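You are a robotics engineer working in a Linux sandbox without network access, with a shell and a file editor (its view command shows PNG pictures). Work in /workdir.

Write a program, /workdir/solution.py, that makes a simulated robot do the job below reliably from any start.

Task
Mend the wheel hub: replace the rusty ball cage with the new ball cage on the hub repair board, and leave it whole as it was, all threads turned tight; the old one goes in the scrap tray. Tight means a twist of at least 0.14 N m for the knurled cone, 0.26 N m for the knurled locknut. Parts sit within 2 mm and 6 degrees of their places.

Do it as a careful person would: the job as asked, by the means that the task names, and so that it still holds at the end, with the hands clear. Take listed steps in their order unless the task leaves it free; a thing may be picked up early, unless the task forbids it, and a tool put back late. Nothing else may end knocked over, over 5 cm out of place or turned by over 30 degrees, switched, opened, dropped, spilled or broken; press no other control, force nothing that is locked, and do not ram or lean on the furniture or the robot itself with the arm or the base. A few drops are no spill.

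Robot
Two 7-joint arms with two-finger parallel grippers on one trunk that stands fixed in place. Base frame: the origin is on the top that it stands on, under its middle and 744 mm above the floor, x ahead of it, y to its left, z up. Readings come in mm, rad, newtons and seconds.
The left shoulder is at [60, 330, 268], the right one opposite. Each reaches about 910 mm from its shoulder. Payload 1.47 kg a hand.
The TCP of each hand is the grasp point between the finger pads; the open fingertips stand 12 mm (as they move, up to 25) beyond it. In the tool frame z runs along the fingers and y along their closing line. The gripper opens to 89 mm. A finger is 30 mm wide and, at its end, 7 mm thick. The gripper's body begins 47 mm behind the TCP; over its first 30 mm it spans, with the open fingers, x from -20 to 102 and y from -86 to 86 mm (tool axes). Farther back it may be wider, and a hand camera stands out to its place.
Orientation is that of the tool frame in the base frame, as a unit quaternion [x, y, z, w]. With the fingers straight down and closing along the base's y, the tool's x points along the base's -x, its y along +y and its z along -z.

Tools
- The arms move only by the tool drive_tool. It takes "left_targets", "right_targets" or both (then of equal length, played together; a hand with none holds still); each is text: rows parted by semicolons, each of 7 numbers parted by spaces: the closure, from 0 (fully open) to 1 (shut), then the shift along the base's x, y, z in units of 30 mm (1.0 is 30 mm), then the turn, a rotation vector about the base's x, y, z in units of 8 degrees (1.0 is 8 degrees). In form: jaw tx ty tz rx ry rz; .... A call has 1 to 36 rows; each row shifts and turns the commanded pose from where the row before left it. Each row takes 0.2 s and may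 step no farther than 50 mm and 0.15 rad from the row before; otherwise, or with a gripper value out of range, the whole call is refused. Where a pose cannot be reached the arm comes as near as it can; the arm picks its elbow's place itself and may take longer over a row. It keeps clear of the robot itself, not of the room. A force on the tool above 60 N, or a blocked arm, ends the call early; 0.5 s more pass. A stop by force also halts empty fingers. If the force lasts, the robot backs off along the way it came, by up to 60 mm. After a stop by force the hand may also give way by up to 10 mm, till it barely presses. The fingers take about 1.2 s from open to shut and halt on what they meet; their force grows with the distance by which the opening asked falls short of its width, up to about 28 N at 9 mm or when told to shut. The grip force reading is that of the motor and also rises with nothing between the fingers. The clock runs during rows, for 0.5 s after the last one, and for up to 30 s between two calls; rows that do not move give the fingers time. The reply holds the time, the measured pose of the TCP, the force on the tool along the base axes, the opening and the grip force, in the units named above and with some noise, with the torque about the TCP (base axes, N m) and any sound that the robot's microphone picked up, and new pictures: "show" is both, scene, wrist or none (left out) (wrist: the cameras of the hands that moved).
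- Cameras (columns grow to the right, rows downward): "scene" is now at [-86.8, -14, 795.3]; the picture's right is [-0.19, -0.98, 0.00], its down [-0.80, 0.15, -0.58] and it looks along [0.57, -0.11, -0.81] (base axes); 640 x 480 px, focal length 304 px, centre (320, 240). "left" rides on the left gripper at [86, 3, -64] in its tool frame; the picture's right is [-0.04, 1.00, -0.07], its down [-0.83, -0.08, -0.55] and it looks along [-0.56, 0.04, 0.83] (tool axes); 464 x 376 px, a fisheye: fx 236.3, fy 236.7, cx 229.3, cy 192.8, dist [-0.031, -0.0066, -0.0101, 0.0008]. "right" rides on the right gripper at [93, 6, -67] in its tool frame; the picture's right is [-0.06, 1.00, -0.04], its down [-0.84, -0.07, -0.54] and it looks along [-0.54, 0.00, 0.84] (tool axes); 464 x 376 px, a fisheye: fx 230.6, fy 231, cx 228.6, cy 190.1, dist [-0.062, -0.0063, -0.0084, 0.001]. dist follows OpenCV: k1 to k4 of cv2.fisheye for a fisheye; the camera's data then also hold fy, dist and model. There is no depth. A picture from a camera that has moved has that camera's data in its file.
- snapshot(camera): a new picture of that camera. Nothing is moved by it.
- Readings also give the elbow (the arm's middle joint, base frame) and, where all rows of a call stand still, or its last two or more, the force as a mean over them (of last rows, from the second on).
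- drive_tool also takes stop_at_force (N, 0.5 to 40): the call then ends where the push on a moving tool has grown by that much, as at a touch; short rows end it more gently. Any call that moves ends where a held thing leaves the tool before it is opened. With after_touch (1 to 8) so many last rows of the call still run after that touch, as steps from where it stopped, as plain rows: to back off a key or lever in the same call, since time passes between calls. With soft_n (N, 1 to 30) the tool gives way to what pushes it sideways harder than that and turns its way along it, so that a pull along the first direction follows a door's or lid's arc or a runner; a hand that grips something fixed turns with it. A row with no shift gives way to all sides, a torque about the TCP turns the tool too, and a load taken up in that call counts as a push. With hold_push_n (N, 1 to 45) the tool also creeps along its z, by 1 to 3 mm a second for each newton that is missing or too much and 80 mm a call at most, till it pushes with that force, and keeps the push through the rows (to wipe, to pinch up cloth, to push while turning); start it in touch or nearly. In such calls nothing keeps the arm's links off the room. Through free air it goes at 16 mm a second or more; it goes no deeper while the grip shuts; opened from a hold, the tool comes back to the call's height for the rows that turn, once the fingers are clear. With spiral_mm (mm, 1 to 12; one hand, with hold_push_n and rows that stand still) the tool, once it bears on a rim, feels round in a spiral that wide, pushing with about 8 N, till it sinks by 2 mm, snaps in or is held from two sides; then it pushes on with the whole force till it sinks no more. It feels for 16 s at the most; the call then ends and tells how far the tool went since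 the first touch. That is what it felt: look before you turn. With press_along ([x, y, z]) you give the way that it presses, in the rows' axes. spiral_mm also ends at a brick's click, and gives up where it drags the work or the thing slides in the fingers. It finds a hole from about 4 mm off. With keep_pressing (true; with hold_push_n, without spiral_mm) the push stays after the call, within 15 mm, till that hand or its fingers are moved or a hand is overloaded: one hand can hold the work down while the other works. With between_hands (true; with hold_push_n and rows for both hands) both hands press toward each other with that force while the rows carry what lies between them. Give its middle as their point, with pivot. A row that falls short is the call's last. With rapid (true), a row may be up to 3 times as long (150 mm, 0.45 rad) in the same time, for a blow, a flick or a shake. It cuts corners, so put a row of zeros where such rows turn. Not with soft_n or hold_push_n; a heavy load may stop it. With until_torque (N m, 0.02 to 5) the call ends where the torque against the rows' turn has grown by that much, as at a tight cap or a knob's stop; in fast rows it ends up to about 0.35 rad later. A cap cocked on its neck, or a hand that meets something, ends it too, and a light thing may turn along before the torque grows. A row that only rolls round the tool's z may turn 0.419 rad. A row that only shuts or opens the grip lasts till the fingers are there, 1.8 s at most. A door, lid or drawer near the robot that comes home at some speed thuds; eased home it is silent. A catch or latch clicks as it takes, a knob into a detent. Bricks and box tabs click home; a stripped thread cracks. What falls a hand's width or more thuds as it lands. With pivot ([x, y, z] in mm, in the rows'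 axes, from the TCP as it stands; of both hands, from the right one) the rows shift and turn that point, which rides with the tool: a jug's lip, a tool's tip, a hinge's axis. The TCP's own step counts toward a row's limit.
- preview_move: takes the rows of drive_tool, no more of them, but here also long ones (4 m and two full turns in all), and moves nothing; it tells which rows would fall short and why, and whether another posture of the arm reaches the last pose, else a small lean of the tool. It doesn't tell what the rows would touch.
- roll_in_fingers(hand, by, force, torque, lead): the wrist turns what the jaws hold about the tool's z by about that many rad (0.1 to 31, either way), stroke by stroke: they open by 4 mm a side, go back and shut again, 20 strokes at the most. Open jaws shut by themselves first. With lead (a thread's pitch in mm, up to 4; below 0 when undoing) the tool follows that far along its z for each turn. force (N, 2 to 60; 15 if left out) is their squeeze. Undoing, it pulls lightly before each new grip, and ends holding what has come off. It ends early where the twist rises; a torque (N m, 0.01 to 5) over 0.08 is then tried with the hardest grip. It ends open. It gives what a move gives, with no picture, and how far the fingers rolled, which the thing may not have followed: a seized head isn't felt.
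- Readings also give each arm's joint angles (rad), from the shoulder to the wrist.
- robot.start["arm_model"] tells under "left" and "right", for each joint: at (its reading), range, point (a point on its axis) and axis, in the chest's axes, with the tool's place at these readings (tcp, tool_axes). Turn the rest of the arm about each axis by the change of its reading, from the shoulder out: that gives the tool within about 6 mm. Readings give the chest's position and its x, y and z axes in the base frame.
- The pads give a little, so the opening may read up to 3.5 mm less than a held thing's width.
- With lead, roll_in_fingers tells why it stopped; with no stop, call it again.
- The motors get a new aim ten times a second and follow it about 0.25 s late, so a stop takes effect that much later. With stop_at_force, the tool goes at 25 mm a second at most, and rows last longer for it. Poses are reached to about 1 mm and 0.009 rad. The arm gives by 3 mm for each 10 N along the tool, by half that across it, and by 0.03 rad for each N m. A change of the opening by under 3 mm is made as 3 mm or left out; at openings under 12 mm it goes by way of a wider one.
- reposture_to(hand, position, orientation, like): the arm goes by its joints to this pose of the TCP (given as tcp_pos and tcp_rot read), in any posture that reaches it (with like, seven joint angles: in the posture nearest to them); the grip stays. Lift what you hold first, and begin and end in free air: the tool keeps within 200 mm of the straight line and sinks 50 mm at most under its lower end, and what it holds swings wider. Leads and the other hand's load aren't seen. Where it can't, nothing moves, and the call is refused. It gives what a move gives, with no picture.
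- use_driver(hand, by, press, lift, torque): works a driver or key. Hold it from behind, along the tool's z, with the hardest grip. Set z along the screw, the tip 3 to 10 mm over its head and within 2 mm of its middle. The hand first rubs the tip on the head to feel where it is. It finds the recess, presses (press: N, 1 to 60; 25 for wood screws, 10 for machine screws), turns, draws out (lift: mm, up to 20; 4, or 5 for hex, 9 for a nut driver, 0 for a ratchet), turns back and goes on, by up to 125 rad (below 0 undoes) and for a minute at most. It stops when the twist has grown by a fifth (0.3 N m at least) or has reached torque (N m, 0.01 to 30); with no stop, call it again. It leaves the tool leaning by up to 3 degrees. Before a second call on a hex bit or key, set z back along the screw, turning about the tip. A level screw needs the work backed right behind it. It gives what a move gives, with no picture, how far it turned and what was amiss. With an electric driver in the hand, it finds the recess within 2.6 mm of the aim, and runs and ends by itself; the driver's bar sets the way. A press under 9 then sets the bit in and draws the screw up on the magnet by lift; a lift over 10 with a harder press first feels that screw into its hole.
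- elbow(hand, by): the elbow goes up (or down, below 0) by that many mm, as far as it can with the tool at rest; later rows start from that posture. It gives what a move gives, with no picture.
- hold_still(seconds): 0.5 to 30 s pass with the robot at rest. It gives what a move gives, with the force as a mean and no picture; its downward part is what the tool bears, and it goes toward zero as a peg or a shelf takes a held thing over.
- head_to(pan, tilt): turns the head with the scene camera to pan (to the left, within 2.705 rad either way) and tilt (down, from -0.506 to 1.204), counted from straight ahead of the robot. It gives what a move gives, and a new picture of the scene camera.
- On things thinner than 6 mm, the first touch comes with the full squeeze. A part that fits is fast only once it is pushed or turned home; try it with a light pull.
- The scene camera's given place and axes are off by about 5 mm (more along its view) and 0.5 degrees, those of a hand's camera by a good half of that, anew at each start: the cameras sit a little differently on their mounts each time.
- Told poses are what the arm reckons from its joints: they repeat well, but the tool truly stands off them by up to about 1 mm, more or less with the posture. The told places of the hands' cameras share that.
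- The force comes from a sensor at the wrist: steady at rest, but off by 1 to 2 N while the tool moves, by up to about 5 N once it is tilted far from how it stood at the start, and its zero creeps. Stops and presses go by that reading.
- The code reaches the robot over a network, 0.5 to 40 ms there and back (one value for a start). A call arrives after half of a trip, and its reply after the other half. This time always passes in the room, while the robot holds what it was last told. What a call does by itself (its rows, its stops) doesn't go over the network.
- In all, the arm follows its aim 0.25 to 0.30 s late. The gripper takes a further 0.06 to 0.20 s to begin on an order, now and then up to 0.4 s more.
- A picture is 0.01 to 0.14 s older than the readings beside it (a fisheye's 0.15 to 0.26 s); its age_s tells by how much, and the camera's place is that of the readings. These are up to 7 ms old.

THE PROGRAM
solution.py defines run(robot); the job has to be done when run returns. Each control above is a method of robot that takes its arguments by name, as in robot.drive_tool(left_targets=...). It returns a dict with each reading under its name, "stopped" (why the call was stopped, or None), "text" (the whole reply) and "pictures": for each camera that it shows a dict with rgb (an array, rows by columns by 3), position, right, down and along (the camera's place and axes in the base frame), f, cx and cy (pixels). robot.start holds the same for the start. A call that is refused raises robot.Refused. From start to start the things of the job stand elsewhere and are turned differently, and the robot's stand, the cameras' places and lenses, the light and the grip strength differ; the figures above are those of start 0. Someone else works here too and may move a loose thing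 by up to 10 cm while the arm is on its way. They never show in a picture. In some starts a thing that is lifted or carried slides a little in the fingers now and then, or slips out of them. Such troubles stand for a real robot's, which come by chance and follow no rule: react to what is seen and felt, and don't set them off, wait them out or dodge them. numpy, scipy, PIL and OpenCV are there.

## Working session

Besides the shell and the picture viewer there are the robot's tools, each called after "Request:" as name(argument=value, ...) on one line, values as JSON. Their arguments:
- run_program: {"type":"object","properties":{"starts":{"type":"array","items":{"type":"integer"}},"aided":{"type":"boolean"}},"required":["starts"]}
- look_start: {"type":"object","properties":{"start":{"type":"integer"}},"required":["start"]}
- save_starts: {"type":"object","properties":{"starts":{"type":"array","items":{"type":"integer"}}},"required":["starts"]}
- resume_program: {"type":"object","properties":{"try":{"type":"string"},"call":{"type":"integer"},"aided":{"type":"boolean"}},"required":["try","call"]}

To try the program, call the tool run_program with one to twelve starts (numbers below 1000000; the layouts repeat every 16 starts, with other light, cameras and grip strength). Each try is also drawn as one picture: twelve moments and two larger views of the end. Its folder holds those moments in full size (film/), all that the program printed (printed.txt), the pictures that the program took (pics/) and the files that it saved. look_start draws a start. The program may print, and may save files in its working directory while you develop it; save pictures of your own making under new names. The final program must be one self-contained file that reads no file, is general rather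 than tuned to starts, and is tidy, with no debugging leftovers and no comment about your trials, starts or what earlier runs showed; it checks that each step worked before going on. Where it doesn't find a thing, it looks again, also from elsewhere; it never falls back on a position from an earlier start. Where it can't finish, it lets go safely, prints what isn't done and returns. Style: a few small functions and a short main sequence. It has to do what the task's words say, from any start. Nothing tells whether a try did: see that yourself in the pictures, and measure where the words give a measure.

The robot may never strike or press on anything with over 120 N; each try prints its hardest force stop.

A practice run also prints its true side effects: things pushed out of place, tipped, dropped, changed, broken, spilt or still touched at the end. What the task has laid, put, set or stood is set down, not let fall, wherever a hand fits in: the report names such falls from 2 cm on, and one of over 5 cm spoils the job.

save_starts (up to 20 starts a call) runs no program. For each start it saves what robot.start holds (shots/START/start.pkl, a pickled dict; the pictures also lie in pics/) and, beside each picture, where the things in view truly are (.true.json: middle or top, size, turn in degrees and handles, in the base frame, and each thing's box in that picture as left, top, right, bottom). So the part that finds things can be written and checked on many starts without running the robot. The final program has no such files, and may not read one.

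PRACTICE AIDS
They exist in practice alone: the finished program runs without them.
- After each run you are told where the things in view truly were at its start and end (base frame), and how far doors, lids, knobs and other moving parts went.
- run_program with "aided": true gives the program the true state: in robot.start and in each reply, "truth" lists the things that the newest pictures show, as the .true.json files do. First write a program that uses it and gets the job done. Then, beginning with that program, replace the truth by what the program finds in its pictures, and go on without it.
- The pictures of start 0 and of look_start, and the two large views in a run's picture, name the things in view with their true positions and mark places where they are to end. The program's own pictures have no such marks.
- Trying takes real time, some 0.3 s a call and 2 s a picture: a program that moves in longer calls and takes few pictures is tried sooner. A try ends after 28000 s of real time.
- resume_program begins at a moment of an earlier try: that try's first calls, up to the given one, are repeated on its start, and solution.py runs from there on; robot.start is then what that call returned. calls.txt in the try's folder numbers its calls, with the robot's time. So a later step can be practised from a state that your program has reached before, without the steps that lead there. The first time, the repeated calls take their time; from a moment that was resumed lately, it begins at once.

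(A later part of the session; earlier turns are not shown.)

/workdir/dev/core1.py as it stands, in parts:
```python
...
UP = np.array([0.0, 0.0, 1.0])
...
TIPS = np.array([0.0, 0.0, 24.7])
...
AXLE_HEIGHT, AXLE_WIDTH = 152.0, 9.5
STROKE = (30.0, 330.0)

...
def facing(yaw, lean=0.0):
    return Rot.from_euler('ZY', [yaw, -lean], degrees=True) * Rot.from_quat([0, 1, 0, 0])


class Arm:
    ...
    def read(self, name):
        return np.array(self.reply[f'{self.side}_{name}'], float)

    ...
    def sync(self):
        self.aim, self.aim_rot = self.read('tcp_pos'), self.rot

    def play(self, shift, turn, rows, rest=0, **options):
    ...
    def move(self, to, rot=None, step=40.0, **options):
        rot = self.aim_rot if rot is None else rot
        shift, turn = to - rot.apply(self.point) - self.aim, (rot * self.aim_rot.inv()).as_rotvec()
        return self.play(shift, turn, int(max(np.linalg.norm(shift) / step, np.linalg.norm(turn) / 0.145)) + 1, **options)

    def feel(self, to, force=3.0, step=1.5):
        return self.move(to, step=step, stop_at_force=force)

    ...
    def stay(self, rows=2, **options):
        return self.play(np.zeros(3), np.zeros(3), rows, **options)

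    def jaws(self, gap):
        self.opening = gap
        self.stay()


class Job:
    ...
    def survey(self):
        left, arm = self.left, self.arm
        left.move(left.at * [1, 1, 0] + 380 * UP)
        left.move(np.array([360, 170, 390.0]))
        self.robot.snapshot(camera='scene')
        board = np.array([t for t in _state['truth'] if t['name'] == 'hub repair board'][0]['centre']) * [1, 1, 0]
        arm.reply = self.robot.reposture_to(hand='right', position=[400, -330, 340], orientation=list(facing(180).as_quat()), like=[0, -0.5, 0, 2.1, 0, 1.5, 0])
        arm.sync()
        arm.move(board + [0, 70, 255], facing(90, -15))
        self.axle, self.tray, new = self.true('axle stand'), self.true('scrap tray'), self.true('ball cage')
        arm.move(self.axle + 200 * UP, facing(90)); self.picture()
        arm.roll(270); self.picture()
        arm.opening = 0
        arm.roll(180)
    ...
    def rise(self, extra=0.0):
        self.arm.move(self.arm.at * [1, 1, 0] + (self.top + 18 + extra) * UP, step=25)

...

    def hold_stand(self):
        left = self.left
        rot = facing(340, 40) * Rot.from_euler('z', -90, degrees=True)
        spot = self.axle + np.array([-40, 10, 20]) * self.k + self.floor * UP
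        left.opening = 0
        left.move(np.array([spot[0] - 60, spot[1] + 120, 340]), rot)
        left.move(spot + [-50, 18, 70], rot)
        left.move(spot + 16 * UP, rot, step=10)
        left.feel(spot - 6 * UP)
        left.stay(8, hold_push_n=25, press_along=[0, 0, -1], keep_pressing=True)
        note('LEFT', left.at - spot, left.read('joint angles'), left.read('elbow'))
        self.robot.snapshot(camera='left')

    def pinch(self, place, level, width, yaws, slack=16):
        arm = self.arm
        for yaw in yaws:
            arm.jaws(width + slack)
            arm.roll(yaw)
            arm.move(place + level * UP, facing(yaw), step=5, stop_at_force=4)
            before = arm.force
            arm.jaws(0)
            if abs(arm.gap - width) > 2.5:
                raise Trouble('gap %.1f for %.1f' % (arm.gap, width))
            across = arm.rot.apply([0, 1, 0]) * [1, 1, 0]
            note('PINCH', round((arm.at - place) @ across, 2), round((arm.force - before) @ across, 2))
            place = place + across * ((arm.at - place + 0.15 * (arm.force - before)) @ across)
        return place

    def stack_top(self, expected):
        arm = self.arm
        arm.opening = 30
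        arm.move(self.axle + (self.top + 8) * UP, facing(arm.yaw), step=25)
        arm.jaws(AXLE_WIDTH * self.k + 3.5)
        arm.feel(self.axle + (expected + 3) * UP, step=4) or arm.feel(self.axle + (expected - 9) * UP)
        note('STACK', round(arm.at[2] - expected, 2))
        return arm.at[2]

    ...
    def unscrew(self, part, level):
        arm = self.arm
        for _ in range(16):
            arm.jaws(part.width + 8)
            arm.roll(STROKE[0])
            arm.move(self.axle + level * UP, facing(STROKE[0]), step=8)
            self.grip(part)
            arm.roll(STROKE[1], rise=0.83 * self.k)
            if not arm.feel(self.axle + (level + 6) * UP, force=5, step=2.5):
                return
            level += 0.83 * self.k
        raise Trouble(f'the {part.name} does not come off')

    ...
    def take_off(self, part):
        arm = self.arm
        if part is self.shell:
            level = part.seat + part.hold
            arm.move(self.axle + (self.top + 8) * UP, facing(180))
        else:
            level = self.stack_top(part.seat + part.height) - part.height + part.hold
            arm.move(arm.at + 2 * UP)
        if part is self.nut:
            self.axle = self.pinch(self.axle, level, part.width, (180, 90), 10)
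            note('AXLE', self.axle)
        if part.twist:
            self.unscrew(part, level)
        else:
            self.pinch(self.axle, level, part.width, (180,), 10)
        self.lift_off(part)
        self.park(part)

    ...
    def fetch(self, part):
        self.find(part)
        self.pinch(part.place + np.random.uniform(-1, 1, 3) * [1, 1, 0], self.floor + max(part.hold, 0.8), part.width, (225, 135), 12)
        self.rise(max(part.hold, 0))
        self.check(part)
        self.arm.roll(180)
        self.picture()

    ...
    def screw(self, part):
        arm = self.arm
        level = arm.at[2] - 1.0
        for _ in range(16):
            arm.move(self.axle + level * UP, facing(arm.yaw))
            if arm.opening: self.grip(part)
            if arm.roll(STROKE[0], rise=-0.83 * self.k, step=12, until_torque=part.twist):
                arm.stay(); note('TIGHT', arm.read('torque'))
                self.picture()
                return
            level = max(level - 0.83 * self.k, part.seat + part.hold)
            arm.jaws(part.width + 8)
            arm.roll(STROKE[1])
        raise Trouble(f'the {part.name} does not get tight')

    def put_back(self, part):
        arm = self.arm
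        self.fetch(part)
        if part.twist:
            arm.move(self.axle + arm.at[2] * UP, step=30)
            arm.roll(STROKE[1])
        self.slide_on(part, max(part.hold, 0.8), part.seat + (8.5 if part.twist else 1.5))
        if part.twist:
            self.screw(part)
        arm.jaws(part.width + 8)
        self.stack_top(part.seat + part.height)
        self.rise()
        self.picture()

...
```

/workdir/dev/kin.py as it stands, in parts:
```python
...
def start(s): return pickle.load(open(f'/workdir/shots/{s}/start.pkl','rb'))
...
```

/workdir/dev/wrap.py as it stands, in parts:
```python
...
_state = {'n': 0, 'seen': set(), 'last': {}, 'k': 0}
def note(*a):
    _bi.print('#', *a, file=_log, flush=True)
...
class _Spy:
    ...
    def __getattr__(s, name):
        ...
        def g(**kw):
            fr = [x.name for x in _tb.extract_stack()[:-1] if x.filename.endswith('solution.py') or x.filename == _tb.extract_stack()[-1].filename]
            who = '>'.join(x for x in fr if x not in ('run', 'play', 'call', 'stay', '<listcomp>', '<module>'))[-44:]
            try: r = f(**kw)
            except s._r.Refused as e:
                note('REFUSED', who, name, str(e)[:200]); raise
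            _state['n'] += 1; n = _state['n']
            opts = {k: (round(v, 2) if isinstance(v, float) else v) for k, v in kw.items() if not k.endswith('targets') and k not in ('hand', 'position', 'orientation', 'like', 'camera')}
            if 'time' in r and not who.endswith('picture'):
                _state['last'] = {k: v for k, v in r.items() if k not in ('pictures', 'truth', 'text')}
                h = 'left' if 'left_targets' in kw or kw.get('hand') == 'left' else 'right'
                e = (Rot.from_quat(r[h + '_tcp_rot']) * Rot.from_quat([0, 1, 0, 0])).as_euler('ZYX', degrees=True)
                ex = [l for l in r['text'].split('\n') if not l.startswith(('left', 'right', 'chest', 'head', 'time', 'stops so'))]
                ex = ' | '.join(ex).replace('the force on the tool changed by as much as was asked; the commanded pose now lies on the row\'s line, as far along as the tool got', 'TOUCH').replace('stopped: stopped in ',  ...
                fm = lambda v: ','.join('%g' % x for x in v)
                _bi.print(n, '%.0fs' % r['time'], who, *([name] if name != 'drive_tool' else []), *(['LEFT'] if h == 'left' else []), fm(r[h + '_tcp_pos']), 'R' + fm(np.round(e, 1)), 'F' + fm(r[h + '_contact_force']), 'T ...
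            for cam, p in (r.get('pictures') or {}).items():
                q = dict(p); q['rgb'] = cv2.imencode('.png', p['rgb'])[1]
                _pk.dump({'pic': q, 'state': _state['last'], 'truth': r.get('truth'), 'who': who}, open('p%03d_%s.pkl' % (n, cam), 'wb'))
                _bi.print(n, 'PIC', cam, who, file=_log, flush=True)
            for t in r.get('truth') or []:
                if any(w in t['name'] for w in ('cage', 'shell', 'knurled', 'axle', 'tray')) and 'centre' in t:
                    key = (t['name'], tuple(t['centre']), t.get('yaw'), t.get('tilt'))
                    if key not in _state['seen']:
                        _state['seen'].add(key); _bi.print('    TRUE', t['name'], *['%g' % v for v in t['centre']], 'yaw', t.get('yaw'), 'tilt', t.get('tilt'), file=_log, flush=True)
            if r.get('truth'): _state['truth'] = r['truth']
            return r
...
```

```bash
cd /workdir; python - <<'E'
s=open('/workdir/dev/wrap.py').read()
s=s.replace("'time', 'stops so'))]","'time', 'stops so', 'hardest press'))]")
s=s.replace("' (right hand)', '')","' (right hand)', '').replace('stopped in ', '')")
open('/workdir/dev/wrap.py','w').write(s)
s=open('/workdir/dev/core1.py').read()
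s=s.replace("STROKE = (30.0, 330.0)","STROKE = (15.0, 285.0)").replace("0.83 * self.k","0.75 * self.k")
s=s.replace("""        self.robot.snapshot(camera='scene')
        board = np.array([t for t in _state['truth'] if t['name'] == 'hub repair board'][0]['centre']) * [1, 1, 0]""","""        self.robot.snapshot(camera='scene')
        board = np.array([t for t in self.robot.start['truth'] if t['name'] == 'hub repair board'][0]['centre']) * [1, 1, 0]""")
a=s.index("    def hold_stand"); b=s.index("    def pinch")
s=s[:a]+'''    def hold_stand(self):
        left = self.left
        self.arm.move(self.axle + [110, -20, self.top + 18])
        spot = self.axle + np.array([-40, 14, 22]) * self.k + self.floor * UP
        rot = facing(np.degrees(np.arctan2(spot[1], spot[0])), 40) * Rot.from_euler('z', -90, degrees=True)
        left.opening = 0
        left.move(np.array([spot[0] - 40, spot[1] + 110, 340]))
        left.reply = self.robot.reposture_to(hand='left', position=list(spot + [-45, 30, 190] - rot.apply(TIPS)), orientation=list(rot.as_quat()), like=[1.2, 0.1, 0, 2.1, -1.2, 0.5, 0.3])
        left.sync()
        note('LEFT', left.at - spot, left.read('joint angles'), left.read('elbow'))
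        left.move(spot + [-40, 26, 60], rot, step=25)
        left.move(spot + 14 * UP, rot, step=10)
        left.feel(spot - 8 * UP)
        before = left.force
        press = dict(hold_push_n=20, press_along=[0, 0, -1], keep_pressing=True)
        left.stay(8, **press)
        for _ in range(2):
            left.play(0.25 * (left.force - before) * [1, 1, 0], np.zeros(3), 3, **press)
        note('LEFT', left.at - spot, left.read('joint angles'), left.read('elbow'))
        self.robot.snapshot(camera='left')

'''+s[b:]
s=s.replace("0.15 * (arm.force - before)","0.1 * (arm.force - before)")
s=s.replace("""        arm.opening = 30
        arm.move(self.axle + (self.top + 8) * UP, facing(arm.yaw), step=25)""","""        arm.opening = max(arm.opening, 30)
        arm.move(self.axle + (self.top + 8) * UP, facing(arm.yaw), step=25)""")
s=s.replace("""        else:
            level = self.stack_top(part.seat""","""        else:
            if part is not self.nut: self.centre()
            level = self.stack_top(part.seat""")
s=s.replace("""    def stack_top""","""    def centre(self):
        self.arm.opening = 25
        self.arm.move(self.axle + (self.top + 12) * UP, facing(180), step=25)
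        self.axle = self.pinch(self.axle, self.top - 8, AXLE_WIDTH * self.k, (90, 180), 10)
        note('AXLE', self.axle, self.arm.read('joint angles'), 'leftF', self.arm.reply['left_contact_force'], self.arm.reply['left_tcp_pos'])
        self.arm.jaws(25)

    def stack_top""")
s=s.replace("""        self.fetch(part)
        if part.twist:""","""        self.centre(); self.rise()
        self.fetch(part)
        if part.twist:""")
open('/workdir/dev/core1.py','w').write(s)
E
cat dev/core1.py dev/wrap.py > solution.py
```

```text
(no output)
```

Request:
run_program(starts=[3,8,12,2,13,9], aided=true)

```text
start 3: the program ran to its end; ended at 634 s after 433 calls; force stops 0; side effects: none; picture: runs/009_start3/film.png
truly, at the start (base frame, mm): hub shell middle [331.0, -211.0, 95.0], turned 15.0 degrees; ball cage middle [558.0, -239.0, 25.0], turned 0.0 degrees; axle spacer middle [331.0, -211.0, 146.0], turned 15.0 degrees; knurled cone middle [331.0, -211.0, 135.0], turned 110.0 degrees; knurled locknut middle [331.0, -211.0, 154.0], turned 15.0 degrees; rusty ball cage middle [331.0, -211.0, 129.0], turned 15.0 degrees; overhaul scrap top [533.0, -123.0, 15.0], turned -159.0 degrees; wheel hub leaflet middle [354.0, 101.0, 137.0], turned 7.0 degrees; scrap tray middle [533.0, -123.0, 25.0], turned -159.0 degrees; hub repair board middle [416.0, -193.0, 23.0], turned 0.0 degrees; axle stand middle [331.0, -211.0, 87.0], turned 15.0 degrees
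truly, at the end (base frame, mm): hub shell middle [330.0, -213.0, 95.0], turned 13.0 degrees; ball cage middle [330.0, -213.0, 129.0], turned 53.0 degrees; axle spacer middle [330.0, -214.0, 146.0], turned 59.0 degrees; knurled cone middle [330.0, -214.0, 135.0], turned 66.0 degrees; knurled locknut middle [330.0, -214.0, 154.0], turned 137.0 degrees; rusty ball cage middle [539.0, -125.0, 19.0], turned 15.0 degrees; overhaul scrap top [534.0, -123.0, 15.0], turned -159.0 degrees; axle stand middle [330.0, -214.0, 87.0], turned 13.0 degrees; hub repair board middle [417.0, -193.0, 23.0], turned 0.0 degrees; wheel hub leaflet middle [354.0, 101.0, 137.0], turned 7.0 degrees; scrap tray middle [534.0, -123.0, 25.0], turned -159.0 degrees
done

start 8: the program ran to its end; ended at 474 s after 327 calls; force stops 0; side effects: overhaul axle is still touched; picture: runs/009_start8/film.png
truly, at the start (base frame, mm): ball cage middle [507.0, -309.0, 22.0], turned -5.0 degrees; hub shell middle [323.0, -254.0, 97.0], turned 1.0 degrees; ball cage middle [323.0, -254.0, 134.0], turned 1.0 degrees; knurled cone middle [323.0, -254.0, 140.0], turned 1.0 degrees; knurled locknut middle [323.0, -254.0, 160.0], turned 1.0 degrees; overhaul scrap top [513.0, -226.0, 13.0], turned -178.0 degrees; wheel hub leaflet middle [408.0, 77.0, 129.0], turned -5.0 degrees; axle stand middle [323.0, -254.0, 90.0], turned 1.0 degrees; hub repair board middle [373.0, -253.0, 20.0], turned -5.0 degrees; scrap tray middle [513.0, -226.0, 24.0], turned -178.0 degrees
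truly, at the end (base frame, mm): ball cage middle [323.0, -255.0, 61.0], turned -5.0 degrees; hub shell middle [378.0, -42.0, 25.0], turned 84.0 degrees; ball cage middle [492.0, -46.0, 1.0], turned 100.0 degrees; axle spacer middle [427.0, -293.0, 13.0], turned 2.0 degrees; knurled cone middle [375.0, -159.0, 16.0], turned 77.0 degrees; knurled locknut middle [413.0, -186.0, 13.0], turned 77.0 degrees; rusty ball cage middle [516.0, -228.0, 17.0], turned 4.0 degrees; overhaul scrap top [514.0, -227.0, 13.0], turned -178.0 degrees; axle stand middle [323.0, -256.0, 90.0], turned 1.0 degrees; wheel hub leaflet middle [408.0, 77.0, 129.0], turned -5.0 degrees; hub repair board middle [373.0, -254.0, 20.0], turned -5.0 degrees; scrap tray middle [514.0, -227.0, 24.0], turned -178.0 degrees; folded blue t-shirt middle [770.0, -122.0, 47.0]; folded blue t-shirt middle [771.0, -127.0, 27.0]; folded blue t-shirt middle [774.0, -119.0, 7.0]
recent call last):
  File "solution.py", line 505, in run
    try: _inner(_Spy(robot))
         ~~~~~~^^^^^^^^^^^^^
  File "solution.py", line 452, in run
    job.change_upper() if upper else job.change_lower()
                                     ~~~~~~~~~~~~~~~~^^
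  File "solution.py", line 419, in change_lower
    self.put_back(self.shell)
    ~~~~~~~~~~~~~^^^^^^^^^^^^
  File "solution.py", line 336, in put_back
    self.fetch(part)
    ~~~~~~~~~~^^^^^^
  File "solution.py", line 291, in fetch
    self.pinch(part.place + np.random.uniform(-1, 1, 3) * [1, 1, 0], self.floor + max(part.hold, 0.8), part.width, (225, 135), 12)
    ~~~~~~~~~~^^^^^^^^^^^^^^^^^^^^^^^^^^^^^^^^^^^^^^^^^^^^^^^^^^^^^^^^^^^^^^^^^^^^^^^^^^^^^^^^^^^^^^^^^^^^^^^^^^^^^^^^^^^^^^^^^^^^
  File "solution.py", line 194, in pinch
    raise Trouble('gap %.1f for %.1f' % (arm.gap, width))
<run_path>.Trouble: gap 0.0 for 55.6

start 12: the program ran to its end; ended at 660 s after 448 calls; force stops 0; side effects: none; picture: runs/009_start12/film.png
truly, at the start (base frame, mm): hub shell middle [290.0, -219.0, 85.0], turned -4.0 degrees; ball cage middle [531.0, -230.0, 20.0], turned 21.0 degrees; knurled cone middle [290.0, -219.0, 123.0], turned 74.0 degrees; knurled locknut middle [290.0, -219.0, 140.0], turned -4.0 degrees; rusty ball cage middle [290.0, -219.0, 117.0], turned -4.0 degrees; overhaul scrap top [437.0, -114.0, 11.0], turned -13.0 degrees; wheel hub leaflet middle [369.0, 74.0, 132.0], turned 3.0 degrees; axle stand middle [290.0, -219.0, 78.0], turned -4.0 degrees; hub repair board middle [385.0, -192.0, 19.0], turned 3.0 degrees; scrap tray middle [437.0, -114.0, 22.0], turned -13.0 degrees
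truly, at the end (base frame, mm): hub shell middle [290.0, -221.0, 85.0], turned -4.0 degrees; ball cage middle [290.0, -221.0, 117.0], turned 67.0 degrees; axle spacer middle [291.0, -221.0, 133.0], turned 140.0 degrees; knurled cone middle [291.0, -221.0, 122.0], turned -32.0 degrees; knurled locknut middle [291.0, -221.0, 140.0], turned 77.0 degrees; rusty ball cage middle [438.0, -117.0, 14.0], turned -4.0 degrees; overhaul scrap top [437.0, -114.0, 11.0], turned -13.0 degrees; axle stand middle [291.0, -221.0, 78.0], turned -4.0 degrees; hub repair board middle [386.0, -193.0, 19.0], turned 3.0 degrees; scrap tray middle [437.0, -114.0, 22.0], turned -13.0 degrees; wheel hub leaflet middle [369.0, 74.0, 132.0], turned 3.0 degrees
done

start 2: the program ran to its end; ended at 175 s after 117 calls; force stops 0; side effects: overhaul axle is still touched; overhaul locknut is still touched; picture: runs/009_start2/film.png
truly, at the start (base frame, mm): ball cage middle [539.0, -265.0, 26.0], turned -11.0 degrees; hub shell middle [350.0, -249.0, 90.0], turned 15.0 degrees; ball cage middle [350.0, -249.0, 122.0], turned 15.0 degrees; axle spacer middle [350.0, -249.0, 138.0], turned 15.0 degrees; knurled cone middle [350.0, -249.0, 127.0], turned -162.0 degrees; knurled locknut middle [350.0, -249.0, 145.0], turned 15.0 degrees; overhaul scrap top [562.0, -347.0, 16.0], turned 166.0 degrees; wheel hub leaflet middle [287.0, 103.0, 127.0], turned -15.0 degrees; scrap tray middle [562.0, -347.0, 25.0], turned 166.0 degrees; axle stand middle [350.0, -249.0, 83.0], turned 15.0 degrees; hub repair board middle [395.0, -218.0, 24.0], turned 0.0 degrees
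truly, at the end (base frame, mm): ball cage middle [539.0, -265.0, 26.0], turned -11.0 degrees; hub shell middle [351.0, -250.0, 90.0], turned 16.0 degrees; ball cage middle [351.0, -250.0, 122.0], turned 16.0 degrees; axle spacer middle [351.0, -250.0, 138.0], turned 16.0 degrees; knurled cone middle [351.0, -250.0, 127.0], turned -161.0 degrees; knurled locknut middle [351.0, -250.0, 145.0], turned 18.0 degrees; overhaul scrap top [562.0, -347.0, 16.0], turned 166.0 degrees; axle stand middle [351.0, -250.0, 83.0], turned 16.0 degrees; hub repair board middle [395.0, -219.0, 24.0], turned 0.0 degrees; scrap tray middle [562.0, -347.0, 25.0], turned 166.0 degrees; wheel hub leaflet middle [287.0, 103.0, 127.0], turned -15.0 degrees
Traceback (most recent call last):
  File "solution.py", line 505, in run
    try: _inner(_Spy(robot))
         ~~~~~~^^^^^^^^^^^^^
  File "solution.py", line 446, in run
    job.take_off(part)
    ~~~~~~~~~~~~^^^^^^
  File "solution.py", line 271, in take_off
    self.unscrew(part, level)
    ~~~~~~~~~~~~^^^^^^^^^^^^^
  File "solution.py", line 231, in unscrew
    self.grip(part)
    ~~~~~~~~~^^^^^^
  File "solution.py", line 218, in grip
    self.check(part)
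    ~~~~~~~~~~^^^^^^
  File "solution.py", line 223, in check
    raise Trouble(f'the {part.name} is not in the fingers')
<run_path>.Trouble: the knurled locknut is not in the fingers

start 13: the program ran to its end; ended at 738 s after 481 calls; force stops 0; side effects: none; picture: runs/009_start13/film.png
truly, at the start (base frame, mm): hub shell middle [360.0, -217.0, 91.0], turned -16.0 degrees; ball cage middle [560.0, -250.0, 24.0], turned 19.0 degrees; axle spacer middle [360.0, -217.0, 141.0], turned -16.0 degrees; knurled cone middle [360.0, -217.0, 130.0], turned -16.0 degrees; knurled locknut middle [360.0, -217.0, 148.0], turned -16.0 degrees; rusty ball cage middle [360.0, -217.0, 125.0], turned -16.0 degrees; overhaul scrap top [531.0, -136.0, 14.0], turned -94.0 degrees; wheel hub leaflet middle [391.0, 151.0, 125.0], turned -9.0 degrees; scrap tray middle [531.0, -136.0, 24.0], turned -94.0 degrees; axle stand middle [360.0, -217.0, 84.0], turned -16.0 degrees; hub repair board middle [416.0, -203.0, 23.0], turned 0.0 degrees
truly, at the end (base frame, mm): hub shell middle [361.0, -218.0, 91.0], turned -18.0 degrees; ball cage middle [361.0, -218.0, 125.0], turned 58.0 degrees; axle spacer middle [361.0, -218.0, 141.0], turned 28.0 degrees; knurled cone middle [361.0, -218.0, 130.0], turned 121.0 degrees; knurled locknut middle [361.0, -218.0, 148.0], turned 99.0 degrees; rusty ball cage middle [533.0, -131.0, 18.0], turned -14.0 degrees; overhaul scrap top [532.0, -136.0, 14.0], turned -94.0 degrees; axle stand middle [361.0, -218.0, 84.0], turned -19.0 degrees; hub repair board middle [416.0, -204.0, 23.0], turned 0.0 degrees; scrap tray middle [532.0, -136.0, 24.0], turned -94.0 degrees; wheel hub leaflet middle [391.0, 151.0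, 125.0], turned -9.0 degrees
done

start 9: the program ran to its end; ended at 800 s after 539 calls; force stops 0; side effects: none; picture: runs/009_start9/film.png
truly, at the start (base frame, mm): ball cage middle [539.0, -189.0, 22.0], turned 7.0 degrees; hub shell middle [342.0, -173.0, 93.0], turned 9.0 degrees; knurled cone middle [342.0, -173.0, 134.0], turned 9.0 degrees; knurled locknut middle [342.0, -173.0, 153.0], turned 9.0 degrees; overhaul scrap top [522.0, -84.0, 13.0], turned 121.0 degrees; wheel hub leaflet middle [316.0, 143.0, 121.0], turned 20.0 degrees; axle stand middle [342.0, -173.0, 86.0], turned 9.0 degrees; scrap tray middle [522.0, -84.0, 23.0], turned 121.0 degrees; hub repair board middle [403.0, -162.0, 20.0], turned 7.0 degrees
truly, at the end (base frame, mm): ball cage middle [342.0, -174.0, 58.0], turned 8.0 degrees; hub shell middle [343.0, -174.0, 93.0], turned 57.0 degrees; ball cage middle [342.0, -174.0, 128.0], turned 57.0 degrees; axle spacer middle [342.0, -174.0, 145.0], turned 58.0 degrees; knurled cone middle [342.0, -174.0, 134.0], turned -166.0 degrees; knurled locknut middle [342.0, -174.0, 153.0], turned 55.0 degrees; rusty ball cage middle [523.0, -82.0, 17.0], turned 9.0 degrees; overhaul scrap top [523.0, -84.0, 13.0], turned 121.0 degrees; axle stand middle [342.0, -174.0, 86.0], turned 9.0 degrees; hub repair board middle [404.0, -163.0, 20.0], turned 7.0 degrees; wheel hub leaflet middle [316.0, 143.0, 121.0], turned 20.0 degrees; scrap tray middle [523.0, -84.0, 23.0], turned 121.0 degrees
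done
```

```bash
cd /workdir; cat > dev/lg.sh <<'E'
#!/bin/bash
# lg.sh run from to [true-filter]
awk -v a=$2 -v b=$3 '/^[0-9]/{n=$1} n>=a && n<=b' /workdir/runs/$1/log.txt | grep -v "PIC" | awk -v f="${4:-XXX}" '!/TRUE/ || $0~f' | sed -E 's/ [a-z_>]*>([a-z_]+>[a-z_]+) / \1 /; s/  +/ /g; s/ R([-0-9]+)[^ ]*/ R\1/' | cut -c1-${5:-170}
E
chmod +x dev/lg.sh; grep -c leant runs/009*/log.txt; dev/lg.sh 009_start2 29 64 "knurled l"; echo; grep -n "TRUE hub shell" -B2 runs/009_start8/log.txt | grep -v "^--" | tail -22 | cut -c1-150
```

```text
runs/009_start12/log.txt:0
runs/009_start13/log.txt:3
runs/009_start2/log.txt:0
runs/009_start3/log.txt:6
runs/009_start8/log.txt:1
runs/009_start9/log.txt:0
29 33s hold_stand>move 459.6,-269.3,196.3 R179 F-0.3,-0.5,0 T0 g0/22.1 
30 36s hold_stand>move LEFT 271.4,-127,365.3 R0 F0.1,0.3,-0.1 T-0.01 g0/22.8 
31 38s hold_stand reposture_to LEFT 255.1,-196.5,241.2 R53 F1.2,-0.7,0.4 T-0.02 g0/23.5 
# LEFT [-45.02 29.88 189.91] [ 0.99 0.01 0.31 2.19 -0.9 0.53 -0.22] [ 77. 275.9 560.2]
32 40s hold_stand>move LEFT 259.5,-200.7,111.4 R52 F1.2,-0.5,0.3 T-0.03 g0/22.9 
33 42s hold_stand>move LEFT 300.3,-225.3,64.2 R53 F1.3,-0.4,0.7 T-0.05 g0/22.3 
34 45s feel>move LEFT 299.8,-226,52.4 R52 F1.4,-0.4,0.6 T-0.04 g0/23.3 saf=3.0 row 12 (left hand): TOUCH
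35 47s hold_stand LEFT 299.8,-226.5,52.2 R53 F-2.6,9.8,19.4 T0.04 g0/22.4 hold_push_n=20 press_along=[0, 0, -1] keep_pressing=True 
 TRUE knurled locknut 350 -249 145 yaw 16.0 tilt 0
36 48s hold_stand LEFT 299.8,-226.5,52.1 R53 F-0.8,4,18.1 T0.05 g0/22.5 hold_push_n=20 press_along=[0, 0, -1] keep_pressing=True 
37 49s hold_stand LEFT 299.7,-226.4,52.1 R53 F-0.2,1.4,18.4 T0.06 g0/23 hold_push_n=20 press_along=[0, 0, -1] keep_pressing=True 
# LEFT [-0.07 -0.19 1.13] [ 1.02 0.53 0.19 2. -1.68 0.42 0.48] [153.1 160.2 494.1]
# OFF knurled locknut
39 51s stack_top>move 349.5,-248.2,186.1 R179 F0.1,-0.4,0.2 T0 g30/0.1 
40 52s stack_top>jaws 349.6,-248.2,186.1 R180 F0.1,-0.3,0 T0 g12/0 
41 53s feel>move 349.6,-248.8,176.2 R179 F-0.3,-0.6,0 T0.01 g12/0 saf=3.0 
42 54s feel>move 349.5,-248.9,174.5 R179 F-0.4,-0.2,0 T0.01 g12/0 saf=3.0 row 3: TOUCH
# STACK 1.38
43 55s take_off>move 350,-249.4,177.2 R180 F-0.1,-0.4,0 T0 g12/0 
44 56s pinch>jaws 350,-249.7,176.1 R179 F0,-0.1,0.1 T0 g32/0.1 
45 57s pinch>roll 350,-249.7,176.1 R179 F-0.1,0,0.1 T0.01 g32/0 
46 58s pinch>move 350,-249,164.9 R179 F-0.2,-0.6,-0.1 T0.01 g32/0 saf=4 
47 60s pinch>jaws 349.7,-248.9,165.5 R179 F-0.2,1.8,-0.1 T-0.07 g22.4/27.6 
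# PINCH -0.25 -2.4
48 61s pinch>jaws 349.7,-248.9,165.6 R179 F-0.1,-0.5,-0.2 T0.01 g32/0.1 
49 62s pinch>roll 350.2,-249.3,165.5 R89 F-0.1,-0.3,0.1 T0.01 g32/0 
50 63s pinch>move 350,-249.4,165.3 R90 F-0.2,-0.3,0.1 T0.01 g32/0.1 saf=4 
51 65s pinch>jaws 350.3,-249.4,165.4 R90 F2.1,-0.7,0 T-0.03 g22.4/28.3 
# PINCH -0.47 -2.3
# AXLE [ 350.7 -248.51 0. ]
52 66s unscrew>jaws 349.9,-249.4,165.4 R90 F-0.1,-0.3,-0.1 T0 g30/0.1 
53 67s unscrew>roll 349.7,-248.8,165.3 R14 F-0.1,-0.4,0.3 T0.01 g30/0.1 
54 68s unscrew>move 351.2,-248.4,165.8 R15 F-0.2,-0.2,0 T0 g30/0.1 
55 70s grip>jaws 351.1,-248.3,165.9 R15 F-0.3,-0.1,0 T0.01 g22.4/28 
56 72s unscrew>roll 351,-248.9,166.4 R-75 F0.1,-0.4,0.2 T-0.13 g22.4/28.1 
57 74s feel>move 350.9,-248.9,166.4 R-75 F1,-0.2,0.1 T-0.01 g22.4/28.1 saf=5 row 3: TOUCH
58 75s unscrew>jaws 350.9,-248.9,166.6 R-75 F0.1,-0.4,0.1 T0 g30.4/0 
59 78s unscrew>roll 351.1,-248.5,166.8 R14 F0.3,-0.4,-0.1 T0 g30.4/0 
60 78s unscrew>move 350.9,-248,165.9 R15 F-0.2,-0.3,0.3 T0 g30.4/0.1 
 TRUE knurled locknut 351 -249 145 yaw 16.0 tilt 0
61 80s grip>jaws 350.9,-248.5,165.8 R14 F0,-2.2,0.3 T0.02 g22.4/27.8 
62 83s unscrew>roll 350.6,-247.9,166.9 R-75 F-0.1,-1.6,0 T-0.11 g22.4/28 
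63 84s feel>move 350.6,-247.9,166.9 R-75 F0.2,-0.8,-0.3 T0 g22.4/27.5 saf=5 row 3: TOUCH
64 85s unscrew>jaws 350.6,-247.9,167 R-75 F-0.3,-0.5,-0.3 T0 g30.4/0 

306:    TRUE hub shell 323 -256 215 yaw 1.0 tilt 0
307-    TRUE ball cage 323 -256 251 yaw 1.0 tilt 0
308-230 331s change_lower>take_off>lift_off>rise>move 322.9,-255.6,272 R180,-0.2,0.3 F-0.2,-0.1,-1 T-0.01 g55.3/27.3  
309:    TRUE hub shell 323 -256 227 yaw 1.0 tilt 0
311-231 332s change_lower>take_off>park>roll 322.8,-255.6,271.5 R180,-0.2,0.3 F-0.1,0,-1 T-0.01 g55.3/27.1  
312-232 333s change_lower>take_off>park>free_spot>move 322.7,-255.7,271.3 R-179.9,0,-0.1 F-0.2,0,-1 T-0.01 g55.3/26.8  
313:    TRUE hub shell 323 -255 226 yaw 1.0 tilt 0
317-# SPOT [-34 105   0] 37.0
318-235 335s change_lower>take_off>park>hover>move 288.6,-149.6,271.4 R180,0,0.1 F-0.3,0,-1.1 T-0.01 g55.3/27.3  
319:    TRUE hub shell 289 -150 226 yaw 1.0 tilt 0
320-    TRUE ball cage 289 -150 263 yaw 1.0 tilt 0
321-236 336s change_lower>take_off>park>hover>move 289.1,-150.6,259.9 R-180,-0.2,-0.1 F0.1,-0.5,0.4 T0.02 g55.3/27.5  
322:    TRUE hub shell 289 -150 215 yaw 1.0 tilt 0
323-    TRUE ball cage 289 -151 252 yaw 1.0 tilt 0
324-237 343s change_lower>take_off>park>feel>move 289.1,-150.7,259.8 R180,-0.1,0 F0.2,-0.7,0.3 T0.02 g55.3/26.3 saf=3.0 
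325:    TRUE hub shell 289 -151 215 yaw 1.0 tilt 0
330-242 PIC right change_lower>take_off>park>picture
331-243 363s change_lower>take_off>park>jaws 289.1,-150.7,259.7 R-179.9,0,-0.1 F0.6,-1.3,2.3 T0.05 g69.6/0.1  heard: thud
332:    TRUE hub shell 378 -38 25 yaw 84.0 tilt 90
334-    TRUE knurled cone 375 -158 16 yaw 77.0 tilt 0
335-244 363s change_lower>take_off>park>rise>move 289.1,-150.7,259.7 R-179.9,0,-0.1 F0.8,-1.3,2.5 T0.05 g69.6/0  
336:    TRUE hub shell 378 -42 25 yaw 84.0 tilt 90
```

```bash
cd /workdir; for s in 3 12 13 9; do echo == $s; grep -E "STACK|SLIDE|SPIRAL|RIM|AXLE|floor" runs/009_start$s/log.txt | sed -E 's/\] \[.*//; s/# //; s/knurled //; s/ +0\. +//; s/ +/ /g' | tr '\n' ';'; echo; grep -B2 TIGHT runs/009_start$s/log.txt | cut -c1-260; grep -c "unscrew>feel" runs/009_start$s/log.txt;  grep -c until_torque runs/009_start$s/log.txt; done
```

```text
== 3
floor 10.850049399901195 k 0.9973687460519816;STACK 1.44;AXLE [ 331.07 -211.29];AXLE [ 331.39 -211.3;STACK 5.21;AXLE [ 331.31 -211.56;STACK 5.09;RIM 0.8484135427184469;SLIDE ball cage to top -32.0 to seat 5.6;STACK 1.37;AXLE [ 331.74 -211.56;SLIDE cone to top -0.5 to seat 35.0;SPIRAL [-0.930. ];SLIDE cone to top -31.0 to seat 4.5;STACK 1.19;AXLE [ 330.55 -212.45;SLIDE axle spacer to top -8.7 to seat 12.7;SPIRAL [1.25 0.1];SLIDE axle spacer to top -20.7 to seat 0.6;STACK 1.51;AXLE [ 331.2 -212.17;SLIDE locknut to top -1.5 to seat 11.8;SPIRAL [-1.84 -1.58];SLIDE locknut to top -7.8 to seat 5.5;STACK 1.24;
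293 427s put_back>screw 332.4,-211.8,159.7 R-165.4,0.1,0 F3.4,-0.5,0.5 T-0.15 g24.8/27.9  
    TRUE knurled cone 331 -212 135 yaw 69.0 tilt 0
# TIGHT [ 0.3   0.08 -0.15]
--
    TRUE knurled locknut 330 -214 154 yaw 137.0 tilt 0
419 623s put_back>screw 330.5,-213.9,175.7 R104.5,0.6,-0 F0.5,1.4,0.2 T-0.21 g23.7/27.9  
# TIGHT [ 0.    0.2  -0.21]
8
13
== 12
floor 6.4504939945660515 k 0.9342089013417891;STACK 1.19;AXLE [ 290.58 -219.5];AXLE [ 290.7 -219.61;STACK 5.17;AXLE [ 290.34 -219.88;STACK 5.44;RIM 0.9115422950901575;SLIDE ball cage to top -29.7 to seat 5.5;STACK 1.34;AXLE [ 291.1 -220.25;SLIDE cone to top -0.2 to seat 33.1;SPIRAL [-0.47 -0.42];SLIDE cone to top -28.6 to seat 4.7;STACK 1.14;AXLE [ 290.71 -221.;SLIDE axle spacer to top -19.5 to seat 0.4;STACK 1.27;AXLE [ 290.73 -220.87;SLIDE locknut to top -5.7 to seat 6.9;STACK 1.29;
    TRUE knurled cone 291 -221 122 yaw -34.0 tilt 0
305 448s put_back>screw 290.3,-220.5,146.9 R32.7,-0.2,-0.1 F-0.4,-1.1,-0.1 T-0.16 g23.6/27.6  
# TIGHT [ 0.06  0.1  -0.16]
--
434 649s put_back>screw 290.7,-220.8,163 R44.9,0,-0.1 F1.3,-0.3,-0.4 T-0.18 g22.4/28.2  
    TRUE knurled locknut 291 -221 140 yaw 77.0 tilt 0
# TIGHT [-0.03  0.13 -0.18]
10
15
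== 13
floor 9.750098798913204 k 0.9671049381634198;STACK 1.37;AXLE [ 360.57 -218.16];AXLE [ 360.72 -218.75;STACK 1.41;AXLE [ 360.79 -218.36;STACK 1.25;RIM 0.7649211224380537;SLIDE ball cage to top -30.7 to seat 5.6;STACK 1.45;AXLE [ 361.22 -218.71;SLIDE cone to top -2.0 to seat 32.5;SPIRAL [-0.13 0.03];SLIDE cone to top -30.6 to seat 3.9;STACK 1.45;AXLE [ 360.87 -219.42;SLIDE axle spacer to top -20.0 to seat 0.6;STACK 1.91;AXLE [ 361.18 -219.09;SLIDE locknut to top 2.4 to seat 15.4;SPIRAL [-0.19 -0.14];SLIDE locknut to top -3.8 to seat 9.1;SPIRAL [-0.16 -0.15];SLIDE locknut to top -3.9 to seat 9.0;SPIRAL [ 0.27 -0.58];SLIDE locknut to top -4.9 to seat 8.0;STACK 1.27;
    TRUE knurled cone 361 -219 130 yaw 123.0 tilt 0
331 500s put_back>screw 360.9,-219.1,153.6 R110.9,0.1,-0.2 F2.7,0.6,0 T-0.15 g24.1/27.4  
# TIGHT [ 0.06  0.1  -0.15]
--
467 726s put_back>screw 361.3,-218.4,173.2 R86.6,0,0.2 F3.8,1,0.1 T-0.16 g22.9/27.9  
    TRUE axle spacer 361 -218 141 yaw 28.0 tilt 0
# TIGHT [ 0.1  -0.07 -0.16]
14
14
== 9
floor 8.050246998518002 k 1.0105253407972739;STACK 1.31;AXLE [ 341.6 -173.35];AXLE [ 341.81 -173.91;STACK 1.09;AXLE [ 341.74 -174.33;STACK 1.08;SLIDE ball cage to top -106.0 to seat 1.9;SPIRAL [-0.73 1.22];SLIDE ball cage to top -108.7 to seat -0.7;AXLE [ 342.06 -174.42;SLIDE hub shell to top -105.2 to seat 0.7;STACK 3.39;AXLE [ 341.98 -174.39;SLIDE cone to top -31.8 to seat 4.2;STACK 1.28;AXLE [ 341.95 -174.4;SLIDE axle spacer to top -21.3 to seat 0.4;STACK 1.69;AXLE [ 342.07 -174.27;SLIDE locknut to top -1.7 to seat 11.9;SPIRAL [-0.38 0.69];SLIDE locknut to top -7.0 to seat 6.5;STACK 1.11;
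    TRUE knurled cone 342 -174 134 yaw -166.0 tilt 0
397 580s put_back>screw 341.9,-174.3,157.7 R163.4,0,0 F2.2,-1,-0.3 T-0.24 g25.2/27.7  
# TIGHT [ 0.16 -0.09 -0.24]
--
    TRUE knurled locknut 342 -174 153 yaw 55.0 tilt 0
525 788s put_back>screw 342.4,-174.4,174.6 R17.2,-0.1,-0.4 F-0.3,-0.9,0.2 T-0.19 g23.9/27.9  
# TIGHT [-0.09  0.01 -0.19]
14
14
```

```bash
cd /workdir; grep -E "unscrew>roll|TRUE knurled l" runs/009_start2/log.txt | grep -v "g3[0-9]\S*/0" | cut -c1-130 | tail -22; dev/lg.sh 009_start2 110 117 | cut -c1-130; for s in 3 13; do echo == $s; grep -E "until_torque|TIGHT|TRUE knurled [lc]" runs/009_start$s/log.txt | sed -n '/until_torque/,$p' | sed -E 's/put_back>screw>roll//; s/until_torque=//; s/ R([-0-9]+)[^ ]*/ R\1/; s/ +TRUE knurled/T/' | cut -c1-200 | grep -v "^T locknut [45]"; done; grep leant runs/009*/log.txt | cut -c1-220
```

```text
    TRUE knurled locknut 350 -249 145 yaw 15.0 tilt 0
    TRUE knurled locknut 350 -249 145 yaw 16.0 tilt 0
56 72s take_off>unscrew>roll 351,-248.9,166.4 R-75.2,-0.1,-0.1 F0.1,-0.4,0.2 T-0.13 g22.4/28.1  
    TRUE knurled locknut 351 -249 145 yaw 16.0 tilt 0
62 83s take_off>unscrew>roll 350.6,-247.9,166.9 R-75,0.2,-0.1 F-0.1,-1.6,0 T-0.11 g22.4/28  
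68 93s take_off>unscrew>roll 350.5,-248.4,167.7 R-75,0,0 F-0.6,-0.5,-0.1 T-0.11 g22.4/28.2  
    TRUE knurled locknut 351 -250 145 yaw 16.0 tilt 0
74 104s take_off>unscrew>roll 350.7,-248.9,168.3 R-75,0,0 F-0.7,-1.6,0.3 T-0.09 g22.4/27.7  
80 114s take_off>unscrew>roll 350.7,-247.9,169.2 R-75,0,-0.2 F-0.7,-1.4,0.2 T-0.07 g22.4/27.9  
    TRUE knurled locknut 351 -250 145 yaw 17.0 tilt 0
86 125s take_off>unscrew>roll 350.7,-248.9,169.5 R-75,-0.2,-0 F-0.5,-0.1,0.1 T-0.15 g22.4/28  
92 136s take_off>unscrew>roll 350.5,-248.2,170.1 R-75.2,-0,0.2 F1.5,0,-0.1 T-0.15 g22.4/27.8  
98 146s take_off>unscrew>roll 350.7,-248.1,170.9 R-75.1,0.3,-0.2 F-1.3,-1,0.4 T-0.13 g22.4/27.7  
104 156s take_off>unscrew>roll 351,-249.1,171.3 R-75,-0.3,0.2 F-1.4,-2.4,0 T-0.15 g22.4/28.2  
110 167s take_off>unscrew>roll 350.5,-247.8,174.6 R-74.6,0.2,0.1 F-0.9,-0.2,4.5 T-0.03 g8.8/28.3  
    TRUE knurled locknut 351 -250 145 yaw 18.0 tilt 0
110 167s unscrew>roll 350.5,-247.8,174.6 R-74 F-0.9,-0.2,4.5 T-0.03 g8.8/28.3 
111 168s feel>move 350.5,-247.8,174.6 R-74 F0.4,-0.7,0.1 T0.01 g8.8/28.1 saf=5 row 3: TOUCH
112 169s unscrew>jaws 350.5,-247.8,174.7 R-74 F-0.7,-0.2,0.4 T0 g30.4/0.1 
113 172s unscrew>roll 350.7,-247.8,174.8 R14 F-0.3,-0.5,0.2 T0 g30.4/0 
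114 173s unscrew>move 351,-249.3,172.6 R14 F-0.6,-0.3,0.2 T0 g30.4/0 
115 175s grip>jaws 351.4,-248.9,174.3 R14 F-0.4,0.3,3.3 T0 g8.8/27.6 
# PRINT Traceback (most recent call last):
 File "solution.py", line 505, in run
 try: _inner(_Spy(robot))
 ~~~~~~^^^^^^^^^^^^^
 File "solution.py", line 446, in run
 job.take_off(part)
 ~~~~~~~~~~~~^^^^^^
 File "solution.py", line 271, in take_off
 self.unscrew(part, level)
 ~~~~~~~~~~~~^^^^^^^^^^^^^
 File "solution.py", line 231, in unscrew
 self.grip(part)
 ~~~~~~~~~^^^^^^
 File "solution.py", line 218, in grip
 self.check(part)
 ~~~~~~~~~~^^^^^^
 File "solution.py", line 223, in check
 raise Trouble(f'the {part.name} is not in the fingers')
<run_path>.Trouble: the knurled locknut is not in the fingers

== 3
267 369s  330.5,-212.4,161.1 R14 F-4.2,-2.3,1.7 T-0.01 g24.8/28 0.2 
T cone 331 -213 138 yaw 152.0 tilt 0
272 381s  330.4,-212.3,160 R14 F-3.7,-3,0.2 T0 g24.8/28.1 0.2 
T cone 331 -212 137 yaw -118.0 tilt 0
277 394s  330.4,-212.4,160.2 R14 F-5.6,-2.2,0.5 T0.01 g24.8/27.8 0.2 
T cone 331 -212 136 yaw -28.0 tilt 0
T cone 331 -212 136 yaw -29.0 tilt 0
282 405s  330.7,-212.2,160.3 R14 F-4.1,-2.7,1.6 T-0.01 g24.8/28.1 0.2 
T cone 331 -212 136 yaw 61.0 tilt 0
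287 418s  331,-211.8,159.4 R14 F-2.6,-3.5,0.1 T-0.01 g24.8/27.9 0.2 
T cone 331 -212 135 yaw 150.0 tilt 0
T cone 331 -212 135 yaw 151.0 tilt 0
292 426s  332.4,-211.8,159.7 R-165 F2.8,-0.9,0.5 T-0.16 g24.8/28.4 0.2 row 10: the torque grew by the amount asked; the commanded pose is now the measured one
T cone 331 -212 135 yaw 68.0 tilt 0
T cone 331 -212 135 yaw 69.0 tilt 0
# TIGHT [ 0.3   0.08 -0.15]
T locknut 330 -213 184 yaw 39.0 tilt 0
T locknut 331 -213 183 yaw 144.0 tilt 0
T locknut 331 -213 172 yaw 144.0 tilt 0
T locknut 331 -213 165 yaw 144.0 tilt 0
T cone 329 -215 135 yaw 67.0 tilt 0
T locknut 329 -214 159 yaw 143.0 tilt 1
T locknut 329 -214 159 yaw 144.0 tilt 1
T cone 329 -214 135 yaw 67.0 tilt 0
388 550s  329.3,-213.6,179 R14 F-4.5,-7.3,2.1 T0 g24/28.2 0.34 
T locknut 329 -214 158 yaw -127.0 tilt 0
393 563s  327.8,-214.2,178.2 R14 F-11.7,-8.4,4.7 T-0.01 g24/27.9 0.34 
T cone 330 -214 135 yaw 67.0 tilt 0
T locknut 330 -214 157 yaw -38.0 tilt 0
398 575s  328.2,-214.1,178.2 R14 F-10.9,-6.9,4.9 T0.01 g23.7/27.6 0.34 
T locknut 330 -214 156 yaw 51.0 tilt 0
403 587s  328.5,-214.1,177 R14 F-7.5,-6.1,1.3 T0.01 g23.7/27.9 0.34 
T locknut 330 -214 156 yaw 140.0 tilt 0
408 600s  328.9,-213.8,176.3 R14 F-6.6,-4.7,0.2 T0.01 g23.7/27.9 0.34 
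T locknut 330 -214 155 yaw -130.0 tilt 0
T locknut 330 -214 155 yaw -131.0 tilt 0
413 612s  329.1,-213.8,176 R14 F-6.2,-4.6,1.3 T0.01 g23.7/27.8 0.34 
T locknut 330 -214 154 yaw -42.0 tilt 0
418 622s  330.5,-213.8,175.7 R104 F-0.4,0.5,0.3 T-0.31 g23.7/27.5 0.34 row 17: the torque grew by the amount asked; the commanded pose is now the measured one
T cone 330 -214 135 yaw 66.0 tilt 0
T locknut 330 -214 154 yaw 137.0 tilt 0
# TIGHT [ 0.    0.2  -0.21]
== 13
305 443s  360.4,-219.3,156.1 R15 F-2.1,3.9,1 T0 g24.1/27.9 0.2 
T cone 361 -219 133 yaw -62.0 tilt 0
310 455s  361.8,-219.2,155 R14 F1.9,1.5,-0.3 T0 g24.1/28.2 0.2 
T cone 361 -219 133 yaw 27.0 tilt 0
315 466s  361.9,-218.9,154.8 R14 F4,1.6,0.1 T-0.01 g24.1/28.1 0.2 
T cone 361 -219 132 yaw 117.0 tilt 0
320 478s  361.1,-219.1,154.4 R14 F2.1,-0.5,-0.3 T0 g24.1/27.9 0.2 
T cone 361 -219 131 yaw -153.0 tilt 0
325 489s  360.8,-219.3,154.4 R14 F-0.7,1.8,0.2 T0.01 g24.1/28.1 0.2 
T cone 361 -219 131 yaw -63.0 tilt 0
330 499s  360.9,-219.1,153.7 R110 F-3.2,0.3,0.7 T-0.19 g24.1/28.1 0.2 row 17: the torque grew by the amount asked; the commanded pose is now the measured one
T cone 361 -219 130 yaw 123.0 tilt 0
# TIGHT [ 0.06  0.1  -0.15]
T locknut 361 -218 179 yaw -77.0 tilt 0
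T locknut 361 -219 176 yaw 28.0 tilt 1
T locknut 361 -219 163 yaw 28.0 tilt 0
T locknut 361 -219 164 yaw 28.0 tilt 1
T locknut 361 -219 160 yaw 28.0 tilt 1
T locknut 361 -219 154 yaw 28.0 tilt 0
T locknut 361 -219 154 yaw 26.0 tilt 0
431 642s  360.6,-219.4,176.2 R14 F5.7,-0.2,-0.3 T0.02 g23.3/28.8 0.34 
T locknut 361 -219 153 yaw 114.0 tilt 0
T locknut 361 -219 153 yaw 113.0 tilt 0
436 654s  360.2,-219.8,175.3 R14 F4.2,-0.1,0.1 T0.03 g23.3/28.4 0.34 
T locknut 361 -219 153 yaw -157.0 tilt 0
441 666s  360,-219.8,175 R14 F-0.3,-2.7,0.1 T-0.03 g22.9/27.9 0.34 
T cone 360 -220 130 yaw 123.0 tilt 0
T locknut 360 -220 152 yaw -66.0 tilt 0
446 678s  359.9,-219.8,175.1 R14 F-3.4,-2.1,0 T0 g22.9/28.2 0.34 
T cone 360 -219 130 yaw 123.0 tilt 0
T locknut 360 -219 151 yaw 25.0 tilt 0
451 690s  360.3,-219.5,175.1 R14 F-5.2,-1,2.1 T0.02 g22.9/27.7 0.34 
T locknut 360 -219 150 yaw 115.0 tilt 0
456 703s  360,-219,173.6 R14 F-3.4,1.9,0.1 T-0.02 g22.9/28.4 0.34 
T locknut 360 -219 150 yaw -155.0 tilt 0
T cone 360 -219 130 yaw 122.0 tilt 0
T locknut 360 -219 150 yaw -154.0 tilt 0
461 714s  360.8,-219.2,173.6 R14 F-3.7,2,0.1 T0 g22.9/28.1 0.34 
T cone 361 -219 130 yaw 122.0 tilt 0
T locknut 361 -219 149 yaw -64.0 tilt 0
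466 725s  361.4,-218.6,173.2 R86 F3,0.6,0 T-0.23 g22.9/27.9 0.34 row 18: the torque grew by the amount asked; the commanded pose is now the measured one
T cone 361 -218 130 yaw 121.0 tilt 0
T locknut 361 -218 149 yaw 99.0 tilt 0
# TIGHT [ 0.1  -0.07 -0.16]
T locknut 361 -218 148 yaw 99.0 tilt 0
runs/009_start13/log.txt:354 528s put_back>fetch>find>hover>move 405.4,-101.4,96.9 R-180,-0.5,-0.1 F-0.1,0.3,-0.2 T0 g69.6/0  the right forearm leant on something, up to 21 N | row 5: the arm was blocked; the commanded p
runs/009_start13/log.txt:357 530s put_back>fetch>pinch>jaws 405.2,-101.9,97.2 R-180,-0.3,-0.1 F0,0.4,-0.1 T0 g29.6/0.1  the left forearm leant on something, up to 5 N
runs/009_start13/log.txt:358 531s put_back>fetch>pinch>roll 404.6,-101.4,96.2 R-135,-0.5,-0.1 F-0.1,0.1,0.1 T0.01 g29.6/0.1  the left forearm leant on something, up to 5 N
runs/009_start3/log.txt:248 330s put_back>fetch>pinch>roll 378.6,-105.3,42.2 R134.6,-0.2,-0.4 F-0.1,-0.1,0.3 T0 g36.8/0  the left forearm leant on something, up to 15 N
runs/009_start3/log.txt:249 331s put_back>fetch>pinch>move 378.9,-105.8,42.5 R134.7,-0.1,-0.2 F-0.3,-0.3,0.3 T0 g36.8/0 saf=4 the left forearm leant on something, up to 24 N
runs/009_start3/log.txt:250 332s put_back>fetch>pinch>jaws 378.4,-105.5,42.3 R135.3,0,-0.3 F1.1,0,2.3 T-0.01 g25.3/27.8  the left forearm leant on something, up to 23 N
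runs/009_start3/log.txt:369 519s put_back>fetch>pinch>roll 421.2,-140.2,36.6 R134.9,0.1,-0.1 F0.4,0,0.4 T-0.01 g36/0.2  the right forearm leant on something, up to 10 N
runs/009_start3/log.txt:371 522s put_back>fetch>pinch>jaws 421.7,-139.9,36.9 R134.9,0.2,-0.2 F-0.5,-0.7,1 T-0.01 g24/28.3  the left forearm leant on something, up to 10 N
runs/009_start3/log.txt:372 524s put_back>fetch>rise>move 421.3,-139.9,205.6 R135,-0.1,0 F0.2,-0.2,-0.1 T-0.01 g24/27.6  the left forearm leant on something, up to 10 N
runs/009_start8/log.txt:314 456s change_lower>put_back>fetch>find>hover>move 296.8,-176.3,212 R-179.9,-0.3,-0.1 F0.1,-1.4,1.1 T0.06 g70/0  the left forearm leant on something, up to 5 N
```

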